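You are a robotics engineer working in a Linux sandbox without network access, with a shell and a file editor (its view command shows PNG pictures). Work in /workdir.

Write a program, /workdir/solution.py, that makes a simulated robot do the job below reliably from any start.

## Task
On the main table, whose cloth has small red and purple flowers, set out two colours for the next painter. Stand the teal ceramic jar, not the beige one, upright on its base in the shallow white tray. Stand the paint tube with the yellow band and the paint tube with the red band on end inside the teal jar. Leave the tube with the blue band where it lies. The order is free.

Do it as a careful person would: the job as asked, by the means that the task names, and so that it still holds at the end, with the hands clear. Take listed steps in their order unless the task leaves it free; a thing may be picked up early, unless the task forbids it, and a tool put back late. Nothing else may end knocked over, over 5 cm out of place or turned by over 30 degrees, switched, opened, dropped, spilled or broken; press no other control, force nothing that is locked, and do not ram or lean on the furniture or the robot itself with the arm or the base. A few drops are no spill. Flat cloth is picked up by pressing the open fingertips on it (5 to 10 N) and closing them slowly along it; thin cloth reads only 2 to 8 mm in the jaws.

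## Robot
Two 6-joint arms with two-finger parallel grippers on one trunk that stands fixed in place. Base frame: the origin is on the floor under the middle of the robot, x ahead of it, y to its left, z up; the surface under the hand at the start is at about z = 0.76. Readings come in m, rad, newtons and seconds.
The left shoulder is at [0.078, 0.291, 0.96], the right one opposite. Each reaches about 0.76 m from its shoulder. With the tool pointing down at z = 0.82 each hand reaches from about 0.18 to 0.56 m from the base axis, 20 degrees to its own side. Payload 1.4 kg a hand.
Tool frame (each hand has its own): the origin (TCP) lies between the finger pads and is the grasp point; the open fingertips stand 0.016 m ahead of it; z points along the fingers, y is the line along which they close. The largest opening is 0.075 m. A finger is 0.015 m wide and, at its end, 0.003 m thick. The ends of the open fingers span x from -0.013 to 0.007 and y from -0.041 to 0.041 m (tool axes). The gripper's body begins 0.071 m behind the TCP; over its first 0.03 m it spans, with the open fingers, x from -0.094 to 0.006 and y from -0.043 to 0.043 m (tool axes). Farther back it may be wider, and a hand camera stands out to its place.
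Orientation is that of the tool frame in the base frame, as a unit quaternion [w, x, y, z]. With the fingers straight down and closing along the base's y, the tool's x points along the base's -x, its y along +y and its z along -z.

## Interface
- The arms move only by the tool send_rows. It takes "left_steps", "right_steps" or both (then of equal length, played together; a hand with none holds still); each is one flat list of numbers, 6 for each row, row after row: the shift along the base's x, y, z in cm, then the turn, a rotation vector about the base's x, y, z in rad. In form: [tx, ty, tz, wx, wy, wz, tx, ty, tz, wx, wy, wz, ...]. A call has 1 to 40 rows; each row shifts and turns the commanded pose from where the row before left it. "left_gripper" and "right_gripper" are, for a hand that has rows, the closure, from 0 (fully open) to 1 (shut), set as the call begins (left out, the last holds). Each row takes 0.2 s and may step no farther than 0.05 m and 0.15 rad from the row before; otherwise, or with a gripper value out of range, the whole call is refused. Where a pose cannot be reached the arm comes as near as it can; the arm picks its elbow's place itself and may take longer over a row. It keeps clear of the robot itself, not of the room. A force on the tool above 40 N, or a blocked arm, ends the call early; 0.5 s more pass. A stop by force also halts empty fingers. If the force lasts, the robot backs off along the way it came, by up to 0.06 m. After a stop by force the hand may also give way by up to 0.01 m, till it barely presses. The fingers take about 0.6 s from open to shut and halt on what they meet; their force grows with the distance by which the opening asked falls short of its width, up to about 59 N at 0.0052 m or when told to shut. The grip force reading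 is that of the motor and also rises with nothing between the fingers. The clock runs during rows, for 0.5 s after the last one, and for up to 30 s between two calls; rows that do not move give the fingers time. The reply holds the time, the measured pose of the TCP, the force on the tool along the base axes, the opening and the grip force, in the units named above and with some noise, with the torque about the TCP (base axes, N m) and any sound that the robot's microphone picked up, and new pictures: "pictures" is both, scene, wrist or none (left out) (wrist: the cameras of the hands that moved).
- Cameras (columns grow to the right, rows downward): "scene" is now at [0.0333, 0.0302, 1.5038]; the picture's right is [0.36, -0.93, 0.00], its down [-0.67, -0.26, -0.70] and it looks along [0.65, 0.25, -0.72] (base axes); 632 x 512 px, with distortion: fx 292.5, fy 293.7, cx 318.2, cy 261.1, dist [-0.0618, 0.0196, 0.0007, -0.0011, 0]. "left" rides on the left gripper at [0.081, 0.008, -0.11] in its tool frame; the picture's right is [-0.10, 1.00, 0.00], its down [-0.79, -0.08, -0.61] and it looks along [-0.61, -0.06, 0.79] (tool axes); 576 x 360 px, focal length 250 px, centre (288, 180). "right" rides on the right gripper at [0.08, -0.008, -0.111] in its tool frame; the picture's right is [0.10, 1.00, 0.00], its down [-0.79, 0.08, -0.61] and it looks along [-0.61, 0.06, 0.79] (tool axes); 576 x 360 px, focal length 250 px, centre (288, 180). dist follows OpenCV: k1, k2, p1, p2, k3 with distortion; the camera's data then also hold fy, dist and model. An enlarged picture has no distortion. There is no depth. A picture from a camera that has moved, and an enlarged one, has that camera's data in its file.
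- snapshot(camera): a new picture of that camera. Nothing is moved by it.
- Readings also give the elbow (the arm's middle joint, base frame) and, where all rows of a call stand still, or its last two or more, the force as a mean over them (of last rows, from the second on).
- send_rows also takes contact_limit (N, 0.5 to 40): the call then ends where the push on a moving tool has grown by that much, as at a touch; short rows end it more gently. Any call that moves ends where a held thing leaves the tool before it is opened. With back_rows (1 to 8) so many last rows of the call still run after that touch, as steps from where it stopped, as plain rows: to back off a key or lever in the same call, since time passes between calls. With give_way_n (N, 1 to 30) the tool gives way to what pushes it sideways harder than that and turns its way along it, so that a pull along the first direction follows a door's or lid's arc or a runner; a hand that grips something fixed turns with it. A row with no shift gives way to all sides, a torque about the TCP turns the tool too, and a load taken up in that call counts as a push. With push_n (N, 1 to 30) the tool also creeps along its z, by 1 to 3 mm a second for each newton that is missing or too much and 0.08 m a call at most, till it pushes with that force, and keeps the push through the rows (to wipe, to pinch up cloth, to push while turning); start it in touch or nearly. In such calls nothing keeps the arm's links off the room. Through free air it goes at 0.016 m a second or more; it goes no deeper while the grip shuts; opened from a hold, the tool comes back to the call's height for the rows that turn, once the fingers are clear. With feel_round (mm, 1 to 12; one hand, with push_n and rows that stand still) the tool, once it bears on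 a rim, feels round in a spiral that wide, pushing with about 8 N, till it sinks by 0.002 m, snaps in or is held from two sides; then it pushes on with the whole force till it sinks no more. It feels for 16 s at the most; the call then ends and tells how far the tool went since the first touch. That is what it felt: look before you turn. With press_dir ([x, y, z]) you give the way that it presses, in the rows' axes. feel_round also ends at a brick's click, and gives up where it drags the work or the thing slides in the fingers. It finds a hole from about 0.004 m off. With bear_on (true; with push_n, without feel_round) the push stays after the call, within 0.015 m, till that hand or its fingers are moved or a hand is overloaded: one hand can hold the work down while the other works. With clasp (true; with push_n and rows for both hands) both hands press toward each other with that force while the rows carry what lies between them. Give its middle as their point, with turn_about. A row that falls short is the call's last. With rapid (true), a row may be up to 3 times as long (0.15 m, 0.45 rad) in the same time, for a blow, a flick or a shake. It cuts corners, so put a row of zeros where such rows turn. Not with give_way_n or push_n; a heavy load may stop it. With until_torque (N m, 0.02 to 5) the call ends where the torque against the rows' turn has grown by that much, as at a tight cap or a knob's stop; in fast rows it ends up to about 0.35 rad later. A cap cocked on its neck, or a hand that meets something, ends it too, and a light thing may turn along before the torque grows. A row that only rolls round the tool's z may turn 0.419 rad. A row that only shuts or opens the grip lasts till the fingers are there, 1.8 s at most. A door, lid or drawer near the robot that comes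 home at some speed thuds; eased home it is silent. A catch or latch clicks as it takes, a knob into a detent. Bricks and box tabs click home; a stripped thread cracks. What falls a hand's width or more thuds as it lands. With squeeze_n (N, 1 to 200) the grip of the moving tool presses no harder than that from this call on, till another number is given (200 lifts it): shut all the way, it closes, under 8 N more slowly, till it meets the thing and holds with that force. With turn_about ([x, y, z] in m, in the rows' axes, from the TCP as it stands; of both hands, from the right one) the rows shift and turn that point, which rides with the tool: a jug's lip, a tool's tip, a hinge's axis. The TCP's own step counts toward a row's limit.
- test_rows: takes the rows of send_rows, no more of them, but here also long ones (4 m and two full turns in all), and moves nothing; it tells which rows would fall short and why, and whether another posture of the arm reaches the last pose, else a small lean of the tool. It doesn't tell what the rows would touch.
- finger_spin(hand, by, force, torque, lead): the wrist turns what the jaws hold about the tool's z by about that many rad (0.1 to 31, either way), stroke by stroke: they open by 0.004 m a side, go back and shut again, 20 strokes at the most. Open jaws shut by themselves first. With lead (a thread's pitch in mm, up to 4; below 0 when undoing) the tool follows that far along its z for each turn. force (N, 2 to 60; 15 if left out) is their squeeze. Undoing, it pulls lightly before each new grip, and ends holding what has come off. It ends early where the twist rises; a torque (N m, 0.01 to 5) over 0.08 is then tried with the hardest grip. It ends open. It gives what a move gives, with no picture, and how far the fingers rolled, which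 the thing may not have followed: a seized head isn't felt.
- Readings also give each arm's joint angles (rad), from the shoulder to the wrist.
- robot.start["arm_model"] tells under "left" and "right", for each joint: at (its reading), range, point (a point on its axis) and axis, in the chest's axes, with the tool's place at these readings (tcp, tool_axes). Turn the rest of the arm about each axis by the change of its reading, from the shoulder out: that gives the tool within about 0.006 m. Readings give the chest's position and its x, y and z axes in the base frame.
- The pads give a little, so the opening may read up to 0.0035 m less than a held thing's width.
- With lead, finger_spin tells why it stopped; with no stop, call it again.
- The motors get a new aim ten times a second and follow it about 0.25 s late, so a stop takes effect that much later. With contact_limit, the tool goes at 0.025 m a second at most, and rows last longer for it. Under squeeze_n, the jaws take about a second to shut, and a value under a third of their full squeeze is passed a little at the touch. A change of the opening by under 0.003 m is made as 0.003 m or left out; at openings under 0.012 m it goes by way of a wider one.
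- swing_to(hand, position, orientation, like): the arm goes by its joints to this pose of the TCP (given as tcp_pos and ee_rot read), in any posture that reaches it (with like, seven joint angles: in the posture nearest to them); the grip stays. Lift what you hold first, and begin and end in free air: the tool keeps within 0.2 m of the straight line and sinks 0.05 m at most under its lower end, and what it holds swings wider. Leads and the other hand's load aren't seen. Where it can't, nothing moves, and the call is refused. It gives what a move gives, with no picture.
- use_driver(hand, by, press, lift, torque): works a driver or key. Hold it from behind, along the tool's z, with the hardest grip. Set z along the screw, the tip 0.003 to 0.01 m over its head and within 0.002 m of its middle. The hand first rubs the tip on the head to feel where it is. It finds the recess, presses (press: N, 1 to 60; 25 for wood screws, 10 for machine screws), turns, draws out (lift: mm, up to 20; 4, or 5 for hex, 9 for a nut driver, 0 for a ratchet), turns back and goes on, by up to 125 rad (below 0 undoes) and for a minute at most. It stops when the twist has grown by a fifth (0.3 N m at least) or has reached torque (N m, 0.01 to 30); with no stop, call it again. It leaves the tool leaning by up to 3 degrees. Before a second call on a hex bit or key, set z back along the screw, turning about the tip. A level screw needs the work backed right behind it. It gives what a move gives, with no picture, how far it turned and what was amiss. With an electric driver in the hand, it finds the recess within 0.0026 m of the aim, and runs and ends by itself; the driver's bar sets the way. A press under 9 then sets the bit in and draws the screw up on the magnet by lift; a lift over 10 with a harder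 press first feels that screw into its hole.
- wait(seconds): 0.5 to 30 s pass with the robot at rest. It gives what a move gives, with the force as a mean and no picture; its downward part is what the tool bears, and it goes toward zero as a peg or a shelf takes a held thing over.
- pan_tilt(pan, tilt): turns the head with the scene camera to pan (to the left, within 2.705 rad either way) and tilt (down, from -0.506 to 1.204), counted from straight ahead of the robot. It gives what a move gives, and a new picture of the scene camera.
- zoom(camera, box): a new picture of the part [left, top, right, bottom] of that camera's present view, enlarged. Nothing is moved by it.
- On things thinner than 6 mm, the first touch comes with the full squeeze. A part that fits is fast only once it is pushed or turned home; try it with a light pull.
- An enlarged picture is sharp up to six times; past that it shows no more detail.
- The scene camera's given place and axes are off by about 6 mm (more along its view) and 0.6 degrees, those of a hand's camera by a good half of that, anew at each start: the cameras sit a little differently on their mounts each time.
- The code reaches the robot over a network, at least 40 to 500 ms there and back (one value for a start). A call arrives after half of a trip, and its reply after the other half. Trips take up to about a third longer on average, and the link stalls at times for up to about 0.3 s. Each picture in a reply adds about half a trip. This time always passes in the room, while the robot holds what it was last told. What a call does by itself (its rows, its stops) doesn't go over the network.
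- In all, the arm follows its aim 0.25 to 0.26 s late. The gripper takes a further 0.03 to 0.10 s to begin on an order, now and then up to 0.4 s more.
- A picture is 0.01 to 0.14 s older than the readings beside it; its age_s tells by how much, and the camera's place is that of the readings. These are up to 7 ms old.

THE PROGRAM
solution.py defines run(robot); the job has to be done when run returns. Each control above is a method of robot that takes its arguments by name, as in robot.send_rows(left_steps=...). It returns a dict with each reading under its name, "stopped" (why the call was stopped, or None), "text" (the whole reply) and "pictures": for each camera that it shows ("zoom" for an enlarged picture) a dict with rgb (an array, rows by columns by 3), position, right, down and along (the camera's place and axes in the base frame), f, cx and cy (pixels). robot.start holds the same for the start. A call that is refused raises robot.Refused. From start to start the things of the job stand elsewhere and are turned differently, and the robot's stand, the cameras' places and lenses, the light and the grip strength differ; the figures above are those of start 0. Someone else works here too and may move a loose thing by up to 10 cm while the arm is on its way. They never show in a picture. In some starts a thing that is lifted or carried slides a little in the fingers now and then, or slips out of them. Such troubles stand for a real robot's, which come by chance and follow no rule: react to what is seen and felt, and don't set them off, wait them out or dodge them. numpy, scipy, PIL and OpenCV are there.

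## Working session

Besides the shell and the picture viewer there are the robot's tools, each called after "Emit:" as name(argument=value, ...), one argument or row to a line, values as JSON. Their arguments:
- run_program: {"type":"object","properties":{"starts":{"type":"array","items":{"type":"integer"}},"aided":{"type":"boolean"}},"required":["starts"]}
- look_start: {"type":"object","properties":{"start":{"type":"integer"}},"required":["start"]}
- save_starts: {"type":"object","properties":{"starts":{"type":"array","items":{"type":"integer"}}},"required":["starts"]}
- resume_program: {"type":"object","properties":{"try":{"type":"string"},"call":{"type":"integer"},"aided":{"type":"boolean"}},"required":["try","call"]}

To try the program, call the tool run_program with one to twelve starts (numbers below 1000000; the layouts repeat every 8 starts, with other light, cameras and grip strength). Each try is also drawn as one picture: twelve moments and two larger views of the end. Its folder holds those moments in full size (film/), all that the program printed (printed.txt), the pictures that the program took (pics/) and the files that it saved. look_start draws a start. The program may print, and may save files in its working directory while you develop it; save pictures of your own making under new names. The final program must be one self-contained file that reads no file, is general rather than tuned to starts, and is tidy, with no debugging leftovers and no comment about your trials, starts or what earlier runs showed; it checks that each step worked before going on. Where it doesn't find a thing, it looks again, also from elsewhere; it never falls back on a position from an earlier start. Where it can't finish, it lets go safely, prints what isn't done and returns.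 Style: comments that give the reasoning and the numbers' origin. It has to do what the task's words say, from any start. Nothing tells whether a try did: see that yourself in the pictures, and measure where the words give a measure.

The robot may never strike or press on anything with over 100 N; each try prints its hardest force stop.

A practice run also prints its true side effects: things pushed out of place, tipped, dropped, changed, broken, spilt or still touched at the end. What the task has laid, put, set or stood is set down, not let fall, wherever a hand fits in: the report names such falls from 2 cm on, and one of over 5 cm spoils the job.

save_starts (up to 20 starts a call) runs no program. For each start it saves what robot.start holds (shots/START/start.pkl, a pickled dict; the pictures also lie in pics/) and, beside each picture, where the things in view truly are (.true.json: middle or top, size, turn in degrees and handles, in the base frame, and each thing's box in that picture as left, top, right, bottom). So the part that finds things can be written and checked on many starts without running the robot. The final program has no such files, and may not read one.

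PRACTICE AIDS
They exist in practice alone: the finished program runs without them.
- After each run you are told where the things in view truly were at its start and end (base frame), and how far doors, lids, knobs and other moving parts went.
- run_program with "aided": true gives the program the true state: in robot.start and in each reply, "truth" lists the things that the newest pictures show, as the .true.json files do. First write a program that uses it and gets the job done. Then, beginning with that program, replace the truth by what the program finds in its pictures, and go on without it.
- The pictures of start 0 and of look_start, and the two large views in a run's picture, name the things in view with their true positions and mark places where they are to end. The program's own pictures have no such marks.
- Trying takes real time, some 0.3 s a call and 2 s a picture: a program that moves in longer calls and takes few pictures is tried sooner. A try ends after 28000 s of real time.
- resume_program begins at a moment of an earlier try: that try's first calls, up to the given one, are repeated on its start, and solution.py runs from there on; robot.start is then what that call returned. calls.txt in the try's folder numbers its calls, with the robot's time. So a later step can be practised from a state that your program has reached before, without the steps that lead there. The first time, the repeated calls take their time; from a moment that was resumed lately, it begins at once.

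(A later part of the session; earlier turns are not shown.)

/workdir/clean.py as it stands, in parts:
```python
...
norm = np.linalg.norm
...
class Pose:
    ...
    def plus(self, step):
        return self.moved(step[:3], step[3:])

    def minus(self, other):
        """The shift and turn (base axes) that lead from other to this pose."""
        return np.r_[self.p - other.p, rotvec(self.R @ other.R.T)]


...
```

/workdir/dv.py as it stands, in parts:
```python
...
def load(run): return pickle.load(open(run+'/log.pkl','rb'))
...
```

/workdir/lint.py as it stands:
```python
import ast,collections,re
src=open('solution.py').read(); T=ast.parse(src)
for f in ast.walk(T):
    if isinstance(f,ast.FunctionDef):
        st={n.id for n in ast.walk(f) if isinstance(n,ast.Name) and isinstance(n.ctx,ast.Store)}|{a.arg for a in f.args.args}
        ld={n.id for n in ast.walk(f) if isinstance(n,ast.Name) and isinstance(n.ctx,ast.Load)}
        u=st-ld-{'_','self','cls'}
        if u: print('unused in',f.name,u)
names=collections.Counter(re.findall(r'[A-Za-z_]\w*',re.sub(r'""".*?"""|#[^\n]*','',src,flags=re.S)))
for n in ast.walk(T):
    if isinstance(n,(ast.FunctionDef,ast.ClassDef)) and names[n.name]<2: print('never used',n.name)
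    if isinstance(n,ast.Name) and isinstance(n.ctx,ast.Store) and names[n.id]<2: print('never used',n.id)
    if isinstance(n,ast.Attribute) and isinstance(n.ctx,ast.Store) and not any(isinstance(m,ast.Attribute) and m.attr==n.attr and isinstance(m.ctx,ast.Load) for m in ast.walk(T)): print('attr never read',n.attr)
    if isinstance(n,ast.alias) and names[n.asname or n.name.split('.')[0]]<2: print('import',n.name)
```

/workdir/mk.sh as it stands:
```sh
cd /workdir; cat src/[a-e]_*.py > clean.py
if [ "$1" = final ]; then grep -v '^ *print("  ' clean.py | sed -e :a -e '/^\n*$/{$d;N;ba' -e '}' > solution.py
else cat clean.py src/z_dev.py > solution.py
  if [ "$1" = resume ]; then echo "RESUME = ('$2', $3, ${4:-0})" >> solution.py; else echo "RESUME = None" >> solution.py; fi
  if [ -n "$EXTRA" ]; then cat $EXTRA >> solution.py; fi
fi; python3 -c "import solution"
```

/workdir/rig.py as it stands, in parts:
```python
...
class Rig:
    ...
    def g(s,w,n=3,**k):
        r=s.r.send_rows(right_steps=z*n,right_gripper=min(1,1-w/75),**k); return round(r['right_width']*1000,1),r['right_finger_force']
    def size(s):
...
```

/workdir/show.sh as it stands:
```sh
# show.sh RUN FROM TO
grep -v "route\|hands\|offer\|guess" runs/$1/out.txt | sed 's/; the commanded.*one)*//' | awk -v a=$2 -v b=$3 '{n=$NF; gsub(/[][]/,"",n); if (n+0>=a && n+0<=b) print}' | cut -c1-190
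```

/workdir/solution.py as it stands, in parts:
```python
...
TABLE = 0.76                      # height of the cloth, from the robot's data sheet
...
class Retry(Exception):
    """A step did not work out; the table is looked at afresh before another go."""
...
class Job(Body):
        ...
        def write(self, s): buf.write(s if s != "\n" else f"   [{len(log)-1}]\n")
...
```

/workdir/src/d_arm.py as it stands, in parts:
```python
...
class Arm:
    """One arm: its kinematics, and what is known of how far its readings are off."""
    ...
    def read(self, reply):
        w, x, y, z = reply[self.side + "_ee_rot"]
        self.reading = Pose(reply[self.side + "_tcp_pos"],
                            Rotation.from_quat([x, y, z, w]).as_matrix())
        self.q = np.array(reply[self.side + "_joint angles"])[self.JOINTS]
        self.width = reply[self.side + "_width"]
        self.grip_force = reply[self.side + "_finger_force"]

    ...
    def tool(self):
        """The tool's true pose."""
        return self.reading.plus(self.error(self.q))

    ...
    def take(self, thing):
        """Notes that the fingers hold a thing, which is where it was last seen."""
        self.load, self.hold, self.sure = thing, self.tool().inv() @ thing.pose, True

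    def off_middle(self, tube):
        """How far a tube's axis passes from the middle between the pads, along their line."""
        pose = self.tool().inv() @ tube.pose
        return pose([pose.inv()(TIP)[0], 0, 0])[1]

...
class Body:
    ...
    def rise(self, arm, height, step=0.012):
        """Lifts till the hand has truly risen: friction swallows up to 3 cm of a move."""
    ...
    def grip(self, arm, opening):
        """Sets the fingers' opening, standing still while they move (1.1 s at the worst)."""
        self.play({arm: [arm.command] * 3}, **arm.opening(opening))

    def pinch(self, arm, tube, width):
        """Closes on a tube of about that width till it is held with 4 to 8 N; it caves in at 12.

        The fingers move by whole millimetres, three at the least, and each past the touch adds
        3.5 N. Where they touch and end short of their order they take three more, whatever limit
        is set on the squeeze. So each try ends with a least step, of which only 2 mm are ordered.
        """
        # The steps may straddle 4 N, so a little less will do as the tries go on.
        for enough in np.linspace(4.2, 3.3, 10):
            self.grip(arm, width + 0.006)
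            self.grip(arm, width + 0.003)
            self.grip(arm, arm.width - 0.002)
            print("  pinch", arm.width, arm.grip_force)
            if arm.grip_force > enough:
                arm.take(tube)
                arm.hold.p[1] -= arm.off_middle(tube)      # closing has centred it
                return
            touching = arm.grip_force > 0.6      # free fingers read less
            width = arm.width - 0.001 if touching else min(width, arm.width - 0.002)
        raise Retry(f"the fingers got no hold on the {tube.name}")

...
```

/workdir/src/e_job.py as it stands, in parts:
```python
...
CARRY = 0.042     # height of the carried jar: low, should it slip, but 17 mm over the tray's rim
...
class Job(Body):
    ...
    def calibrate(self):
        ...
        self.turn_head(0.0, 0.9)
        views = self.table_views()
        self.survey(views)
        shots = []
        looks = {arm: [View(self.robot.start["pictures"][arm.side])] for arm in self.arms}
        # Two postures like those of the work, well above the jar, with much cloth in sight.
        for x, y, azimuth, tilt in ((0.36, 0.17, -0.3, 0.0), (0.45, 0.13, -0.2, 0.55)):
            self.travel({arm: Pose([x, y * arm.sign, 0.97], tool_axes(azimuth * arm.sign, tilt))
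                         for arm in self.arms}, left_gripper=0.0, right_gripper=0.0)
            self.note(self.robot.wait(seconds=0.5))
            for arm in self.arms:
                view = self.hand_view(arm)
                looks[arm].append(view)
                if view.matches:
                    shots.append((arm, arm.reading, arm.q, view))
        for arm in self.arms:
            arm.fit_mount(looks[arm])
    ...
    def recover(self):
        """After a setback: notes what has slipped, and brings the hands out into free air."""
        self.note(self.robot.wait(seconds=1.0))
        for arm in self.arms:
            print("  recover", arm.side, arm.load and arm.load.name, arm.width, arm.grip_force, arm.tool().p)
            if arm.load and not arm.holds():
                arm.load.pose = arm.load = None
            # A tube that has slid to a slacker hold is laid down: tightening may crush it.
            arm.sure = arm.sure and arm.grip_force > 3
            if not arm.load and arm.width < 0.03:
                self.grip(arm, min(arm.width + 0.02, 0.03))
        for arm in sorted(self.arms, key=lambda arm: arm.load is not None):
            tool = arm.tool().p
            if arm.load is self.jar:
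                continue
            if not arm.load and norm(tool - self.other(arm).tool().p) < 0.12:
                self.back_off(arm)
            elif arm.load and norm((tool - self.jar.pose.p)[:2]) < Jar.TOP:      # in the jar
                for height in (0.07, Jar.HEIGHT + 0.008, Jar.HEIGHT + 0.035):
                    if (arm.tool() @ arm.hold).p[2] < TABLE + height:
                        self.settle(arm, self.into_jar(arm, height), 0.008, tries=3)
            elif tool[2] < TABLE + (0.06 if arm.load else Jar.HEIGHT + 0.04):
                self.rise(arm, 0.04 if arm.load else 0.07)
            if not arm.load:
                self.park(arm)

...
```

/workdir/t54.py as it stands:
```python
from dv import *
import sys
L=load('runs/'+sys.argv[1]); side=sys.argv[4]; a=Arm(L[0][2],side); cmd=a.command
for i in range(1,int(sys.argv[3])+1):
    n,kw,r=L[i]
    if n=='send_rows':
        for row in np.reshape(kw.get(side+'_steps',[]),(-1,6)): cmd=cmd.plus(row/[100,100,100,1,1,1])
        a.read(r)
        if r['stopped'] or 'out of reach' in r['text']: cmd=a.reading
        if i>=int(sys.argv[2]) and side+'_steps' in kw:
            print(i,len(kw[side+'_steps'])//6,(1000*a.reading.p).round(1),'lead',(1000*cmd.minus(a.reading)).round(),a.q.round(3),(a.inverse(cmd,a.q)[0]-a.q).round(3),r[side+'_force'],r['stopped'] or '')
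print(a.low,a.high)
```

```bash
cd /workdir && python3 t54.py 091_start72 52 74 left; python3 t54.py 091_start71 50 74 left; python3 t54.py 091_start74 50 74 left
```

```text
53 11 [736.  197.3 885. ] lead [  0.  -0.   2.  -1. -11.  -5.] [ 0.168  1.091  0.846  0.197  1.621 -0.058] [-0.001 -0.01   0.017 -0.018 -0.003 -0.004] [-1.6, 1.2, 0.2] 
54 4 [738.4 198.1 885.1] lead [ -1.  -1.   8.  -1. -13.  -5.] [ 0.166  1.093  0.853  0.175  1.621 -0.061] [ 0.001 -0.021  0.015 -0.007 -0.003 -0.002] [9.6, -1.8, 0.8] 
55 2 [737.7 196.4 886.9] lead [ -0.  -0.  12.  -3. -21.  -4.] [ 0.168  1.087  0.855  0.18   1.621 -0.061] [ 0.    -0.027  0.016 -0.01  -0.002 -0.002] [3.6, 0.6, -1.6] 
57 3 [736.8 194.6 890.2] lead [  1.   1.   9.   3. -20.  -1.] [ 0.169  1.079  0.857  0.183  1.618 -0.056] [-0.001 -0.018  0.013 -0.012  0.001 -0.007] [9.1, -0.8, 0.3] 
58 5 [739.8 195.  896.3] lead [  13.   -1.   49.  -26. -121.    1.] [ 0.171  1.073  0.86   0.164  1.627 -0.068] [-0.003 -0.046 -0.012 -0.066 -0.006  0.004] [16.4, -2.9, -3.6] 
59 8 [739.3 197.  929.2] lead [  12.   -3.   66.  -39. -153.   -2.] [ 0.171  1.014  0.874  0.169  1.635 -0.072] [-0.001 -0.065 -0.016 -0.075 -0.008  0.011] [5.8, -0.7, -5.0] 
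60 4 [727.8 200.  916.2] lead [0. 0. 0. 0. 0. 0.] [ 0.171  1.007  0.888  0.229  1.639 -0.079] [ 0.     0.002 -0.004  0.004  0.001  0.   ] [0.4, -0.2, -1.7] stopped in row 4 (left hand): the arm was blocked; the commanded pose is now the measured one
64 4 [726.9 200.3 929.7] lead [  0.  -0.   7.  -3. -12.   1.] [ 0.171  1.005  0.831  0.3    1.639 -0.079] [ 0.001 -0.007 -0.009  0.004  0.001  0.001] [-8.3, 2.2, -4.9] 
65 15 [594.8 193.  920.3] lead [  1.  -5.  16. -22. -40. -13.] [ 0.206  0.475  1.759 -0.068  1.583 -0.052] [ 0.003 -0.029  0.007 -0.022 -0.017  0.006] [7.1, -0.4, -4.4] 
66 2 [595.7 190.2 927.8] lead [  0.  -5.  15. -21. -36. -19.] [ 0.206  0.461  1.768 -0.091  1.573 -0.045] [ 0.004 -0.03   0.007 -0.016 -0.019  0.001] [6.8, -1.4, -4.3] 
69 7 [581.8 186.7 905.4] lead [  2.  -3.  15. -10. -39. -13.] [ 0.222  0.452  1.894 -0.225  1.581 -0.051] [ 0.003 -0.027  0.006 -0.019 -0.009 -0.004] [4.0, -0.4, -4.8] 
70 5 [583.8 188.1 905.4] lead [  2.  -4.   4.  -2. -17.  -9.] [ 0.22   0.454  1.916 -0.274  1.585 -0.058] [ 0.006 -0.002 -0.004 -0.009 -0.002 -0.004] [0.9, 0.7, -2.4] 
71 5 [573.5 190.6 892. ] lead [ -8.  -2. -17.  11.  52. -12.] [ 0.22   0.456  1.932 -0.241  1.585 -0.059] [ 0.006  0.022 -0.     0.032 -0.003 -0.002] [-2.4, 0.1, 0.3] 
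72 3 [576.1 189.2 895.2] lead [-10.  -0. -20.  14.  68.  -8.] [ 0.222  0.454  1.932 -0.257  1.587 -0.059] [ 0.004  0.024 -0.     0.048 -0.005 -0.002] [1.4, 0.2, 0.2] 
73 10 [579.1 187.9 956.9] lead [-12.   1. -16.  19.  75. -11.] [ 0.222  0.361  1.798 -0.033  1.583 -0.052] [ 0.002  0.006  0.     0.07  -0.004 -0.007] [0.8, 0.2, -3.2] 
74 23 [ 265.4  474.1 1034.5] lead [-14.   2. -26. -56.  79.  -2.] [-0.67  -0.211  1.808  1.122  1.611 -0.051] [-0.038  0.035  0.059  0.002 -0.009 -0.04 ] [-2.7, -1.2, -2.5] 
[-2.5831 -1.5359  0.4    -1.5359  0.0349 -2.0595] [3.0194 2.0595 3.0543 1.5359 3.1067 2.0595]
51 12 [730.6 198.6 924.4] lead [ 2. -1. -6.  4. 20. -6.] [0.155 1.042 0.777 0.325 1.604 0.042] [ 0.001  0.04  -0.068  0.047 -0.005 -0.004] [-7.4, 1.9, -0.4] 
53 13 [734.  198.2 887.1] lead [  1.   1. -11.   3.  16.  -3.] [0.155 1.1   0.801 0.26  1.604 0.04 ] [-0.002  0.029 -0.024  0.011 -0.006 -0.005] [0.4, 0.1, 1.5] 
54 2 [732.7 199.7 881.7] lead [ 1.  0. -8. -0.  6. -5.] [0.154 1.1   0.817 0.251 1.604 0.038] [-0.002  0.021 -0.013 -0.002 -0.006 -0.003] [1.1, -0.3, 1.0] 
56 3 [732.4 197.3 882.1] lead [ 2.  3. -9. 10.  6.  5.] [0.154 1.1   0.815 0.251 1.59  0.042] [-0.002  0.021 -0.011 -0.002  0.008 -0.007] [-4.0, 0.8, 2.7] 
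57 5 [735.6 197.7 888.9] lead [ 15.  -0.  29.  -8. -91.   7.] [0.152 1.089 0.827 0.225 1.59  0.037] [-0.    -0.001 -0.044 -0.046  0.009 -0.001] [12.1, -2.1, -2.0] 
58 8 [735.3 200.4 906.6] lead [  17.   -3.   61.  -34. -147.    0.] [0.152 1.059 0.826 0.241 1.6   0.026] [-0.001 -0.047 -0.038 -0.065 -0.004  0.011] [4.4, -0.2, -5.1] 
59 5 [737.5 199.  930.7] lead [  15.   -5.   68.  -44. -166.   -7.] [0.152 1.028 0.815 0.246 1.597 0.035] [-0.001 -0.061 -0.019 -0.091 -0.016  0.014] [3.1, -0.1, -6.6] 
62 16 [595.2 194.2 936.9] lead [  16.   -8.   44.  -47. -126.   -9.] [0.185 0.464 1.684 0.045 1.552 0.051] [ 0.003 -0.039 -0.026 -0.066 -0.018  0.014] [4.6, -1.8, -5.4] 
63 2 [593.6 193.8 934.9] lead [  16.  -10.   37.  -44. -108.  -13.] [0.187 0.464 1.684 0.054 1.552 0.051] [ 0.004 -0.024 -0.033 -0.057 -0.019  0.016] [-0.6, -0.7, -4.5] 
64 2 [591.6 192.9 932.8] lead [ 18. -10.  32. -40. -99. -13.] [0.188 0.464 1.684 0.065 1.552 0.052] [ 0.005 -0.009 -0.039 -0.056 -0.02   0.014] [-3.2, 0.0, -3.8] 
67 8 [593.1 189.9 901.9] lead [ 17.  -8.  26. -33. -92.  -8.] [ 0.194  0.518  1.737 -0.04   1.553  0.052] [ 0.003 -0.007 -0.028 -0.063 -0.012  0.01 ] [-1.1, 0.7, -1.9] 
68 8 [593.1 190.9 887.7] lead [ 17.  -6.  24. -33. -92.  -1.] [ 0.194  0.543  1.752 -0.075  1.557  0.047] [ 0.001 -0.008 -0.015 -0.072 -0.009  0.012] [-0.9, 0.3, -1.9] 
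69 5 [592.4 190.9 885.4] lead [ -1.  -2.  -7. -11.  12.  -2.] [ 0.194  0.546  1.754 -0.075  1.557  0.049] [ 0.001  0.015  0.002 -0.006 -0.008  0.009] [4.3, 0.6, 4.3] 
70 3 [592.7 192.6 885.9] lead [ -1.  -4.  -7. -12.  12.  -5.] [ 0.192  0.546  1.754 -0.075  1.559  0.049] [ 0.003  0.015  0.002 -0.006 -0.01   0.009] [1.0, -0.1, -0.4] 
71 10 [590.1 191.5 934.8] lead [  2.  -3.  10. -10. -11.  -5.] [0.192 0.475 1.639 0.136 1.557 0.056] [ 0.002 -0.009 -0.02   0.015 -0.009  0.003] [-0.5, 0.4, -2.6] 
72 4 [591.1 192.  951.7] lead [  2.  -2.  11.  -4. -22.  -5.] [0.19  0.452 1.611 0.171 1.553 0.054] [ 0.003 -0.01  -0.015  0.004 -0.003 -0.001] [0.3, 0.3, -1.7] 
73 24 [ 253.3  466.8 1003. ] lead [-2. -0.  1. -5.  5.  4.] [-0.698 -0.154  1.866  1.148  1.595  0.012] [-0.005 -0.001 -0.005  0.011 -0.    -0.001] [2.9, 1.1, 1.4] 
[-2.5831 -1.5359  0.4    -1.5359  0.0349 -2.0595] [3.0194 2.0595 3.0543 1.5359 3.1067 2.0595]
51 12 [731.3 208.1 909.1] lead [-2. -0. -7. -2. 17. -1.] [ 0.134  1.087  0.723  0.374  1.564 -0.005] [ 0.     0.007  0.003  0.004 -0.002  0.001] [-6.1, 0.7, 0.4] 
53 11 [727.5 209.7 873.4] lead [ -1.   0. -13.  -3.  18.  -3.] [ 0.133  1.087  0.857  0.248  1.564 -0.005] [-0.002  0.025 -0.007 -0.001 -0.007  0.   ] [1.3, -1.1, 3.2] 
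54 2 [726.3 209.9 861.8] lead [ 2.  0. -5. -8.  1. -4.] [ 0.133  1.108  0.852  0.25   1.564 -0.005] [-0.003  0.016 -0.011 -0.005 -0.01  -0.   ] [-3.7, 0.6, 0.3] 
55 2 [729.1 209.7 864.4] lead [ 1.  1. -3. -2. -2.  2.] [ 0.131  1.114  0.838  0.25   1.553 -0.005] [-0.003  0.008 -0.003 -0.009 -0.002 -0.   ] [-2.9, 0.9, 0.4] 
57 3 [729.5 206.9 867. ] lead [ 1.  4. -6. 11.  3.  6.] [0.131 1.112 0.834 0.248 1.543 0.002] [-0.003  0.01   0.001 -0.007  0.008 -0.007] [-4.5, 0.1, 2.5] 
58 5 [732.5 207.9 870.2] lead [  15.    0.   34.   -6. -100.    5.] [0.129 1.108 0.84  0.229 1.543 0.   ] [-0.001 -0.019 -0.026 -0.056  0.007 -0.005] [13.7, -1.5, -3.2] 
59 8 [733.2 210.4 891.5] lead [  18.   -3.   61.  -28. -147.    3.] [ 0.129  1.073  0.838  0.241  1.555 -0.014] [-0.001 -0.048 -0.037 -0.063 -0.004  0.008] [5.3, -1.2, -5.0] 
60 5 [737.5 208.6 912.5] lead [  16.   -4.   67.  -43. -163.   -1.] [ 0.131  1.054  0.815  0.251  1.552 -0.012] [-0.002 -0.056 -0.033 -0.079 -0.011  0.019] [2.0, 0.1, -6.7] 
63 16 [605.4 200.1 921. ] lead [  16.   -8.   44.  -45. -124.   -7.] [0.154 0.517 1.672 0.002 1.487 0.023] [ 0.004 -0.042 -0.02  -0.07  -0.018  0.018] [5.1, -0.4, -4.7] 
64 2 [603.1 198.  918.2] lead [  15.   -8.   37.  -41. -109.   -7.] [0.157 0.518 1.679 0.003 1.48  0.023] [ 0.004 -0.034 -0.02  -0.062 -0.014  0.019] [4.3, -0.8, -3.4] 
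65 2 [599.8 197.8 914.3] lead [  16.   -9.   34.  -38. -101.   -5.] [0.157 0.518 1.686 0.007 1.478 0.023] [ 0.006 -0.024 -0.024 -0.06  -0.012  0.018] [0.0, 0.5, -4.4] 
68 8 [600.1 194.  885.7] lead [  17.   -6.   27.  -27. -100.   -1.] [ 0.168  0.565  1.74  -0.099  1.489  0.023] [ 0.003 -0.015 -0.016 -0.07  -0.005  0.01 ] [1.1, 0.1, -0.9] 
69 2 [600.  195.5 883. ] lead [  17.   -6.   26.  -31. -101.   -2.] [ 0.168  0.569  1.74  -0.099  1.497  0.016] [ 0.001 -0.013 -0.012 -0.078 -0.006  0.011] [0.8, 0.2, -2.2] 
70 7 [600.2 197.2 869.7] lead [  17.   -6.   24.  -32. -101.   -2.] [ 0.166  0.595  1.759 -0.143  1.497  0.014] [-0.    -0.012 -0.008 -0.084 -0.01   0.011] [-0.1, 0.1, -0.5] 
71 5 [599.9 196.9 868.7] lead [-2. -2. -8. -9.  7. -3.] [ 0.166  0.595  1.763 -0.145  1.497  0.017] [-0.     0.014  0.007 -0.016 -0.007  0.007] [0.3, 1.0, 3.5] 
72 3 [600.4 196.8 869.1] lead [-2. -1. -8. -6. 15. -2.] [ 0.166  0.595  1.763 -0.152  1.497  0.017] [-0.     0.014  0.008 -0.009 -0.006  0.007] [-0.5, -0.2, 2.6] 
73 10 [598.5 196.1 915.9] lead [  2.  -1.  11. -10. -13.  -3.] [0.166 0.52  1.658 0.056 1.497 0.023] [-0.001 -0.013 -0.014  0.015 -0.007  0.002] [-0.3, 0.0, -2.7] 
74 4 [599.9 196.  934.3] lead [  2.  -0.  12.  -5. -18.  -1.] [0.164 0.492 1.641 0.079 1.492 0.023] [-0.001 -0.014 -0.014  0.009 -0.003 -0.   ] [-0.9, 0.0, -2.7] 
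[-2.5831 -1.5359  0.4    -1.5359  0.0349 -2.0595] [3.0194 2.0595 3.0543 1.5359 3.1067 2.0595]
```

```bash
cd /workdir && cat > t71.py <<'E'
from dv import *
import glob,sys
rows=[]
for run in sorted(glob.glob('runs/08[5-9]*')+glob.glob('runs/09*')):
    try: L=load(run)
    except Exception: continue
    a=Arm(L[0][2],'left'); cmd=a.command
    for i in range(1,len(L)):
        n,kw,r=L[i]
        if n!='send_rows': continue
        st=np.reshape(kw.get('left_steps',[]),(-1,6)); before=a.reading; lead0=cmd.minus(before)
        cs=[]
        for row in st: cmd=cmd.plus(row/[100,100,100,1,1,1]); cs.append(cmd)
        a.read(r)
        if r['stopped'] and 'blocked' in r['stopped'] and 'left' in r['stopped']:
            k=int(r['stopped'].split()[3])
            print(run[5:],i,'BLOCK row',k,'of',len(st),'lead before',(1000*lead0).round(),'cmd moved',(1000*cs[k-1].minus(before)).round(), 'ended', (1000*a.reading.minus(before)).round())
        elif len(st) and not r['stopped']:
            l=cmd.minus(a.reading); rows.append((norm(l[:3]),norm(l[3:]),run[5:],i,len(st),norm(lead0[:3]),norm(cmd.minus(before)[:3])))
        if r['stopped'] or 'out of reach' in r['text']: cmd=a.reading
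for r in sorted(rows)[::-1][:25]: print(np.round(r[:2],3),r[2:5],np.round(r[5:],3))
E
python3 t71.py
```

```text
088_start56 58 BLOCK row 5 of 5 lead before [  13.   -3.   64.  -31. -150.    3.] cmd moved [  12.   -4.   94.  -52. -195.    0.] ended [-12.   3.  -3.  18.  58.  -1.]
091_start72 60 BLOCK row 4 of 4 lead before [  12.   -3.   66.  -39. -153.   -2.] cmd moved [  13.   -5.   82.  -52. -184.   -5.] ended [-11.   3. -13.  20.  66.   1.]
[0.098 0.246] ('085_start47', 97, 8) [0.083 0.099]
[0.088 0.22 ] ('085_start47', 79, 8) [0.077 0.089]
[0.083 0.203] ('085_start47', 96, 8) [0.07  0.085]
[0.077 0.193] ('085_start47', 78, 8) [0.066 0.079]
[0.072 0.173] ('090_start67', 71, 5) [0.069 0.102]
[0.071 0.171] ('091_start75', 58, 5) [0.061 0.087]
[0.071 0.17 ] ('090_start59', 71, 5) [0.064 0.092]
[0.071 0.165] ('091_start78', 60, 8) [0.04  0.087]
[0.07  0.164] ('088_start47', 60, 7) [0.064 0.107]
[0.07  0.172] ('091_start71', 59, 5) [0.063 0.094]
[0.07 0.18] ('085_start47', 95, 8) [0.051 0.072]
[0.07  0.162] ('091_start77', 69, 8) [0.034 0.082]
[0.07  0.172] ('090_start66', 58, 11) [0.067 0.106]
[0.07  0.169] ('091_start74', 60, 5) [0.064 0.091]
[0.069 0.166] ('088_start53', 96, 5) [0.061 0.088]
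[0.069 0.184] ('085_start47', 60, 8) [0.056 0.068]
[0.069 0.163] ('090_start67', 70, 8) [0.036 0.084]
[0.069 0.17 ] ('090_start63', 61, 5) [0.068 0.097]
[0.068 0.166] ('088_start55', 59, 5) [0.066 0.099]
[0.068 0.162] ('091_start77', 70, 7) [0.07  0.106]
[0.068 0.161] ('088_start52', 120, 9) [0.067 0.101]
[0.068 0.16 ] ('090_start63', 60, 8) [0.039 0.087]
[0.067 0.165] ('088_start54', 55, 5) [0.063 0.091]
[0.067 0.158] ('091_start73', 60, 12) [0.033 0.081]
[0.067 0.16 ] ('088_start49', 61, 5) [0.064 0.096]
```

```bash
cd /workdir && bash show.sh 091_start79 75 170 | head -70; echo ------; grep -n -B6 -A6 "run into" runs/091_start71/out.txt | cut -c1-170
```

```text
  survey tea [584. 159. 828.] -13 0.63; whi [578. 159. 772.] 90 0.82; yel [512. -49. 769.] -174 0.97; red [512. -98. 769.] 178 0.99; blu [ 512. -147.  769.] 170 0.96;   [77]
  style right [16.  0.] (False, 0.044)   [77]
  tube seen 0.96 [0.3 0.2 0. ] True   [80]
  tube seen 0.9 [0.5 0.1 0. ] True   [83]
  off [ 2.8  1.1 27.9]   [83]
  tube seen 0.67 [ 0.7 -0.   0. ] True   [90]
  off [-1.1  0.9 -1.5]   [90]
  tube seen 0.67 [0.5 0.2 0. ] True   [97]
  off [-0.8 -0.9 -0.3]   [97]
  pinch 0.0281 0.2   [100]
  pinch 0.0292 0.0   [103]
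  pinch 0.0292 0.1   [106]
  pinch 0.0292 0.1   [109]
  pinch 0.0292 0.0   [112]
  pinch 0.0292 0.0   [115]
  pinch 0.0292 0.0   [118]
  pinch 0.0292 0.0   [121]
  pinch 0.0292 0.1   [124]
  pinch 0.0292 0.0   [127]
Setback: the fingers got no hold on the yellow tube   [127]
  recover left None 0.0302 0.1 [0.2522 0.4701 0.9988]   [128]
  recover right None 0.0292 0.1 [ 0.5095 -0.0503  0.7812]   [128]
  survey tea [584. 159. 828.] 10 0.60; whi [578. 159. 772.] 90 0.82; yel [512. -50. 769.] -174 0.97; red [512. -98. 769.] 178 0.99; blu [ 512. -147.  769.] 170 0.96;   [135]
  style right [16.  0.] (False, 0.044)   [135]
  tube seen 0.96 [0.3 0.  0. ] True   [138]
  tube seen 0.9 [0.4 0.1 0. ] True   [141]
  off [ 2.4  1.3 28.9]   [141]
  tube seen 0.64 [ 0.7 -0.1  0. ] True   [148]
  off [-1.5 -0.6 -3.7]   [148]
  tube seen 0.76 [ 0.7  0.1 -0. ] True   [154]
  off [0.1 1.9 1.7]   [154]
  tube seen 0.74 [0.5 0.2 0. ] True   [157]
  off [0.3 1.2 0.5]   [157]
  pinch 0.0281 0.3   [160]
  pinch 0.0292 0.1   [163]
  pinch 0.027 5.5   [166]
------
140-  in air 0.83 2 [ 0.4 -0.2  1.2] [-1.4 -0.5  0.4] True 0.0274 6.4 1.0   [199]
141-  foot [0.8 0.  1.7]   [199]
142-  guess right [-0. -0. -0.  0.  0. -0.]   [203]
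143-  in air 0.82 2 [ 1.4 -1.7  4. ] [-3.3 -4.9 -0.7] True 0.0274 6.2 0.9   [205]
144-  foot [ 0.3 -1.9  2. ]   [205]
145-  route left 0.14 [ 0.1   -0.006 -0.006]   [205]
146:Setback: the hand's way would run into the table   [205]
147-  recover left None 0.075 0.0 [0.2498 0.472  0.9975]   [206]
148-  recover right red tube 0.0274 6.8 [ 0.3825 -0.0073  0.7938]   [206]
149-  hands 1 0.041657186457953556   [207]
150-  offer [25. 28.] 1 0.0 0.42 -0.04   [207]
151-  route right 0 [0.048 0.039 0.039]   [207]
152-  guess right [-1.  2. -0.  2. -3.  6.]   [209]
```

```bash
cd /workdir && python3 - <<'E'
from dv import *
L=load('runs/091_start79')
for i in list(range(97,112))+list(range(157,168)):
    n,kw,r=L[i]
    if n=='send_rows': print(i, round((1-kw['right_gripper'])*75,1) if 'right_gripper' in kw else None, r['right_width'], r['right_finger_force'], r['text'][-120:].replace('\n',' ') if i in (100,103) else '')
E
sed -n 128,150p runs/091_start71/out.txt | cut -c1-170; grep -h "pinch" runs/09*/out.txt | awk '{print $3}' | sort -n | awk '{a[NR]=$1} END {print NR, a[NR], a[NR-1], a[NR-2], a[NR-5]}'; for r in runs/09*; do grep -c pinch $r/out.txt; done | tr '\n' ' '
```

```text
98 34.5 0.0338 0.0 
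99 31.5 0.031 0.1 
100 29.0 0.0281 0.2 [-0.0001, 0.0001, 0.9599] chest axes: [[1.0, 0.0, 0.0], [0.0, 1.0, 0.0], [0.0, 0.0, 1.0]] head pan, tilt: [0.002, 0.902]
101 32.1 0.032 0.1 
102 29.1 0.0292 0.1 
103 27.2 0.0292 0.0 [-0.0001, 0.0001, 0.9599] chest axes: [[1.0, 0.0, 0.0], [0.0, 1.0, 0.0], [0.0, 0.0, 1.0]] head pan, tilt: [0.002, 0.902]
104 32.1 0.032 0.0 
105 29.1 0.0292 0.0 
106 27.2 0.0292 0.1 
107 32.1 0.032 0.0 
108 29.1 0.0292 0.1 
109 27.2 0.0292 0.1 
110 32.1 0.032 0.1 
111 29.1 0.0292 0.0 
158 34.5 0.0338 0.0 
159 31.5 0.031 0.1 
160 29.0 0.0281 0.3 
161 32.1 0.032 0.0 
162 29.1 0.0292 0.0 
163 27.2 0.0292 0.1 
164 32.1 0.032 0.0 
165 29.1 0.0292 0.0 
166 27.2 0.027 5.5 
167 None 0.027 5.7 
  off [-0.6  0.4 -1.4]   [176]
  pinch 0.0282 0.2   [179]
  pinch 0.0274 5.8   [182]
  hands 1 0.028046356972924288   [184]
  offer [25. 28.] 1 0.0 0.42 -0.04   [184]
  route right 0 [0.074 0.041 0.041]   [184]
  guess right [ 1.  0. -0.  3. -2.  1.]   [186]
  in air 0.8 2 [1.3 1.6 0.3] [-0.7  1.4  1.9] True 0.0274 6.2 1.0   [188]
  guess right [-1. -0.  1. -0.  2.  2.]   [192]
  in air 0.8 2 [-0.3  0.   0.1] [ 0.4 -0.2 -0.3] True 0.0274 6.5 0.9   [194]
  foot [-1.7  1.3  3.6]   [194]
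  guess right [ 0. -0.  0.  0.  0. -1.]   [197]
  in air 0.83 2 [ 0.4 -0.2  1.2] [-1.4 -0.5  0.4] True 0.0274 6.4 1.0   [199]
  foot [0.8 0.  1.7]   [199]
  guess right [-0. -0. -0.  0.  0. -0.]   [203]
  in air 0.82 2 [ 1.4 -1.7  4. ] [-3.3 -4.9 -0.7] True 0.0274 6.2 0.9   [205]
  foot [ 0.3 -1.9  2. ]   [205]
  route left 0.14 [ 0.1   -0.006 -0.006]   [205]
Setback: the hand's way would run into the table   [205]
  recover left None 0.075 0.0 [0.2498 0.472  0.9975]   [206]
  recover right red tube 0.0274 6.8 [ 0.3825 -0.0073  0.7938]   [206]
  hands 1 0.041657186457953556   [207]
  offer [25. 28.] 1 0.0 0.42 -0.04   [207]
346 7.2 7.1 6.6 6.1
13 10 13 12 41 12 18 19 13 13 18 12 12 11 16 13 13 14 0 11 24 12 13 13 
```

```bash
cd /workdir && cat > t72.py <<'E'
from dv import *
import glob,re,collections
T=collections.defaultdict(list)
for run in sorted(glob.glob('runs/08[5-9]*')+glob.glob('runs/09*')):
    try: L=load(run); txt=open(run+'/out.txt').read().split('\n')
    except Exception: continue
    for l in txt:
        if l.startswith('  pinch'):
            i=int(l.split('[')[-1][:-1]); kw=L[i][1]; side='left' if 'left_gripper' in kw else 'right'
            o=(1-kw[side+'_gripper'])*75; o0=(1-L[i-1][1][side+'_gripper'])*75
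            w0=L[i-1][2][side+'_width']*1000; w=L[i][2][side+'_width']*1000; f=L[i][2][side+'_finger_force']; f0=L[i-1][2][side+'_finger_force']
            T[round(o0-o,1)].append((round(w0-w,1),f,run[5:],i,round(o0,1),round(w0,1),round(o,1),f0))
for k in sorted(T):
    v=T[k]; out=[x for x in v if x[0]<0.3 and x[1]<0.6]
    print(k,len(v),'left out',len(out),[(x[2],x[3],x[4],x[5]) for x in out][:6])
E
python3 t72.py
```

```text
1.4 5 left out 0 []
1.5 27 left out 0 []
1.6 23 left out 2 [('090_start63', 152, 24.2, 24.6), ('090_start63', 310, 24.6, 25.0)]
1.7 19 left out 1 [('090_start66', 230, 24.7, 25.0)]
1.8 37 left out 2 [('090_start63', 223, 24.8, 25.0), ('090_start63', 229, 24.0, 24.2)]
1.9 114 left out 12 [('091_start76', 218, 27.0, 27.1), ('091_start79', 103, 29.1, 29.2), ('091_start79', 106, 29.1, 29.2), ('091_start79', 109, 29.1, 29.2), ('091_start79', 112, 29.1, 29.2), ('091_start79', 115, 29.1, 29.2)]
2.0 111 left out 0 []
2.1 76 left out 0 []
2.2 32 left out 0 []
2.3 20 left out 0 []
2.4 6 left out 0 []
2.5 13 left out 0 []
2.6 4 left out 0 []
```

```bash
cd /workdir && cat >> t72.py <<'E'
A=[x for v in T.values() for x in v]
print('touching tries: w - order, force')
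B=sorted([(round(x[5]-x[0]-x[6],1),x[1],round(x[5]-x[6],1),x[7]) for x in A if x[1]>0.6])
print(B[-25:]); print(max(x[1] for x in A),len(B))
print([ (x[2],x[3],x[4],x[5],x[6]) for x in A if x[0]<0.3 and x[1]<0.6])
E
python3 t72.py | tail -4; grep -h -A3 "\[152\]\|\[223\]\|\[310\]" runs/090_start63/out.txt | grep pinch
```

```text
touching tries: w - order, force
[(0.0, 5.2, 2.0, 0.3), (0.0, 5.6, 2.0, 0.1), (0.1, 5.1, 2.0, 0.1), (0.1, 5.2, 2.0, 0.0), (0.1, 5.3, 2.0, 0.0), (0.1, 5.3, 2.0, 0.1), (0.1, 5.6, 2.0, 0.1), (0.1, 5.7, 2.0, 0.0), (0.1, 5.9, 2.0, 0.1), (0.1, 6.0, 2.0, 0.0), (0.1, 6.0, 2.0, 0.1), (0.1, 6.6, 2.0, 0.2), (0.2, 4.7, 2.0, 0.2), (0.2, 4.8, 2.0, 0.1), (0.2, 4.8, 2.0, 0.1), (0.2, 5.8, 2.0, 0.1), (0.2, 5.9, 2.0, 0.1), (0.2, 6.0, 2.0, 0.1), (0.2, 6.1, 2.0, 0.1), (0.2, 6.3, 2.0, 0.1), (0.2, 6.6, 2.0, 0.0), (0.2, 7.1, 2.0, 0.0), (0.3, 5.8, 2.0, 0.0), (0.3, 7.2, 2.0, 0.1), (0.5, 7.1, 2.0, 0.1)]
7.2 318
[('090_start66', 230, 24.7, 25.0, 23.0), ('091_start76', 218, 27.0, 27.1, 25.1), ('091_start79', 103, 29.1, 29.2, 27.2), ('091_start79', 106, 29.1, 29.2, 27.2), ('091_start79', 109, 29.1, 29.2, 27.2), ('091_start79', 112, 29.1, 29.2, 27.2), ('091_start79', 115, 29.1, 29.2, 27.2), ('091_start79', 118, 29.1, 29.2, 27.2), ('091_start79', 121, 29.1, 29.2, 27.2), ('091_start79', 124, 29.1, 29.2, 27.2), ('091_start79', 127, 29.1, 29.2, 27.2), ('091_start79', 163, 29.1, 29.2, 27.2), ('091_start79', 219, 25.5, 25.6, 23.6), ('090_start63', 152, 24.2, 24.6, 22.6), ('090_start63', 310, 24.6, 25.0, 23.0), ('090_start63', 223, 24.8, 25.0, 23.0), ('090_start63', 229, 24.0, 24.2, 22.2)]
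  pinch 0.0246 0.4   [152]
  pinch 0.0226 1.0   [155]
  pinch 0.025 0.4   [223]
  pinch 0.023 0.5   [226]
  pinch 0.0242 0.4   [229]
  pinch 0.0226 2.6   [232]
  pinch 0.025 0.1   [310]
  pinch 0.023 0.9   [313]
  pinch 0.0222 2.5   [316]
  pinch 0.0222 3.4   [319]
```

```bash
cd /workdir && cp -r src src_bak7 && python3 - <<'E'
p='src/d_arm.py'; s=open(p).read()
old=s[s.index("        # The steps may straddle 4 N"):s.index('        raise Retry(f"the fingers got no hold')]
new='''        step = 0.002
        # The steps may straddle 4 N, so a little less will do as the tries go on.
        for enough in np.linspace(4.2, 3.3, 10):
            self.grip(arm, width + 0.006)
            self.grip(arm, width + 0.003)
            before = arm.width
            self.grip(arm, before - step)
            print("  pinch", arm.width, arm.grip_force)
            if arm.grip_force > enough:
                arm.take(tube)
                arm.hold.p[1] -= arm.off_middle(tube)      # closing has centred it
                return
            if arm.grip_force > 0.6:               # they touch: free fingers read less
                width = arm.width - 0.001
            elif arm.width < before - 0.0005:
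                width = min(width, arm.width - 0.002)
            else:                                  # the step was too short, and was left out
                step = 0.0021
'''
s=s.replace(old,new); open(p,'w').write(s)
p='src/e_job.py'; s=open(p).read()
old='''            if arm.load is self.jar:
                continue
            if not arm.load and norm('''
new='''            if arm.load is self.jar:
                # A stop slackens the joints, so the jar will sink by a centimetre on its way.
                self.rise(arm, TABLE + CARRY + 0.01 - (arm.tool() @ arm.hold).p[2])
            elif not arm.load and norm('''
assert old in s
s=s.replace(old,new); open(p,'w').write(s)
E
diff -r src src_bak7; bash mk.sh resume 091_start72 60 && tail -2 solution.py; sed -n 58,64p runs/091_start72/calls.txt | cut -c1-120
```

```text
diff -r src/d_arm.py src_bak7/d_arm.py
393d392
<         step = 0.002
398,399c397
<             before = arm.width
<             self.grip(arm, before - step)
---
>             self.grip(arm, arm.width - 0.002)
405,410c403,404
<             if arm.grip_force > 0.6:               # they touch: free fingers read less
<                 width = arm.width - 0.001
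<             elif arm.width < before - 0.0005:
<                 width = min(width, arm.width - 0.002)
<             else:                                  # the step was too short, and was left out
<                 step = 0.0021
---
>             touching = arm.grip_force > 0.6      # free fingers read less
>             width = arm.width - 0.001 if touching else min(width, arm.width - 0.002)
diff -r src/e_job.py src_bak7/e_job.py
664,666c664,665
<                 # A stop slackens the joints, so the jar will sink by a centimetre on its way.
<                 self.rise(arm, TABLE + CARRY + 0.01 - (arm.tool() @ arm.hold).p[2])
<             elif not arm.load and norm(tool - self.other(arm).tool().p) < 0.12:
---
>                 continue
>             if not arm.load and norm(tool - self.other(arm).tool().p) < 0.12:
    print("\n".join(l for l in buf.getvalue().split("\n") if not l.startswith("  ") )[-700:])
RESUME = ('091_start72', 60, 0)
58 120.3 s send_rows
59 122.7 s send_rows
60 124.7 s send_rows
61 126.4 s wait
62 126.6 s snapshot
63 127.2 s zoom
64 128.9 s send_rows
```

Emit:
resume_program(
  try="091_start72",
  call=60,
)

```text
start 72: the program ran to its end; ended at 503 s after 225 calls; force stops 0; side effects: none; picture: runs/092_start72/film.png
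truly, at the start (base frame, m): brush jar middle [0.78, 0.16, 0.825], turned 90.0 degrees; white paint tray top [0.58, 0.16, 0.763], turned 90.0 degrees; lemon yellow paint tube middle [0.518, -0.05, 0.771], turned -174.0 degrees; brush jar top [0.78, 0.16, 0.764], turned 90.0 degrees; cadmium red paint tube middle [0.518, -0.1, 0.771], turned 178.0 degrees; paint tray middle [0.58, 0.16, 0.772], turned 90.0 degrees; ultramarine paint tube middle [0.518, -0.149, 0.771], turned 170.0 degrees; drawing pencil middle [0.52, -0.34, 0.764], turned 110.0 degrees
truly, at the end (base frame, m): brush jar middle [0.585, 0.159, 0.829], turned 97.0 degrees; white paint tray top [0.58, 0.16, 0.763], turned 90.0 degrees; lemon yellow paint tube middle [0.598, 0.173, 0.817], turned 64.0 degrees; brush jar top [0.585, 0.159, 0.768], turned 97.0 degrees; cadmium red paint tube middle [0.595, 0.154, 0.819], turned 61.0 degrees; drawing pencil middle [0.52, -0.34, 0.764], turned 110.0 degrees; paper sign middle [0.54, -0.64, 0.76], its own corners [[0.658, -0.501, 0.76], [0.449, -0.483, 0.76], [0.423, -0.779, 0.76], [0.632, -0.797, 0.76]], 100% lying open
Setback: a move ended early (stopped in row 4 (left hand): the arm was blocked; the commanded pose is now the measured one)   [60]
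Done: the teal jar stands in the tray, with both tubes in it.   [285]
```

```bash
cd /workdir && bash show.sh 092_start72 58 76 && bash mk.sh final && python3 lint.py; awk 'length>100' solution.py | wc -l; wc -l solution.py; grep -n "print(" solution.py; grep -n -i "open(\|pickle\|truth\|RESUME" solution.py; cp solution.py final_candidate2.py
```

```text
  stopped stopped in row 4 (left hand): the arm was blocked   [60]
Setback: a move ended early (stopped in row 4 (left hand): the arm was blocked   [60]
  recover left teal jar 0.0102 59.1 [0.7304 0.2069 0.8962]   [61]
  recover right None 0.0751 0.1 [ 0.2514 -0.4714  0.999 ]   [61]
  held 0.93 0.0102   [64]
  head 0.71 [0.7168 0.1748 0.8212] [-0.0844 -0.0513  0.9951]   [65]
  held 0.95 0.0102   [69]
  head 0.71 [0.5788 0.1559 0.8117] [0.0007 0.0195 0.9998]   [70]
  tray 0.82 [0.579  0.1598 0.76  ]   [70]
  down [-1. -1.  0. -7. -7. -5.]   [73]
unused in outlines {'view'}
never used __call__
never used __matmul__
0
1723 solution.py
1705:                print("Setback:", trouble)
1714:            print("Done: the teal jar stands in the tray, with both tubes in it.")
1719:        print("Not done:", "; ".join(undone) or "the last check of the jar")
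```

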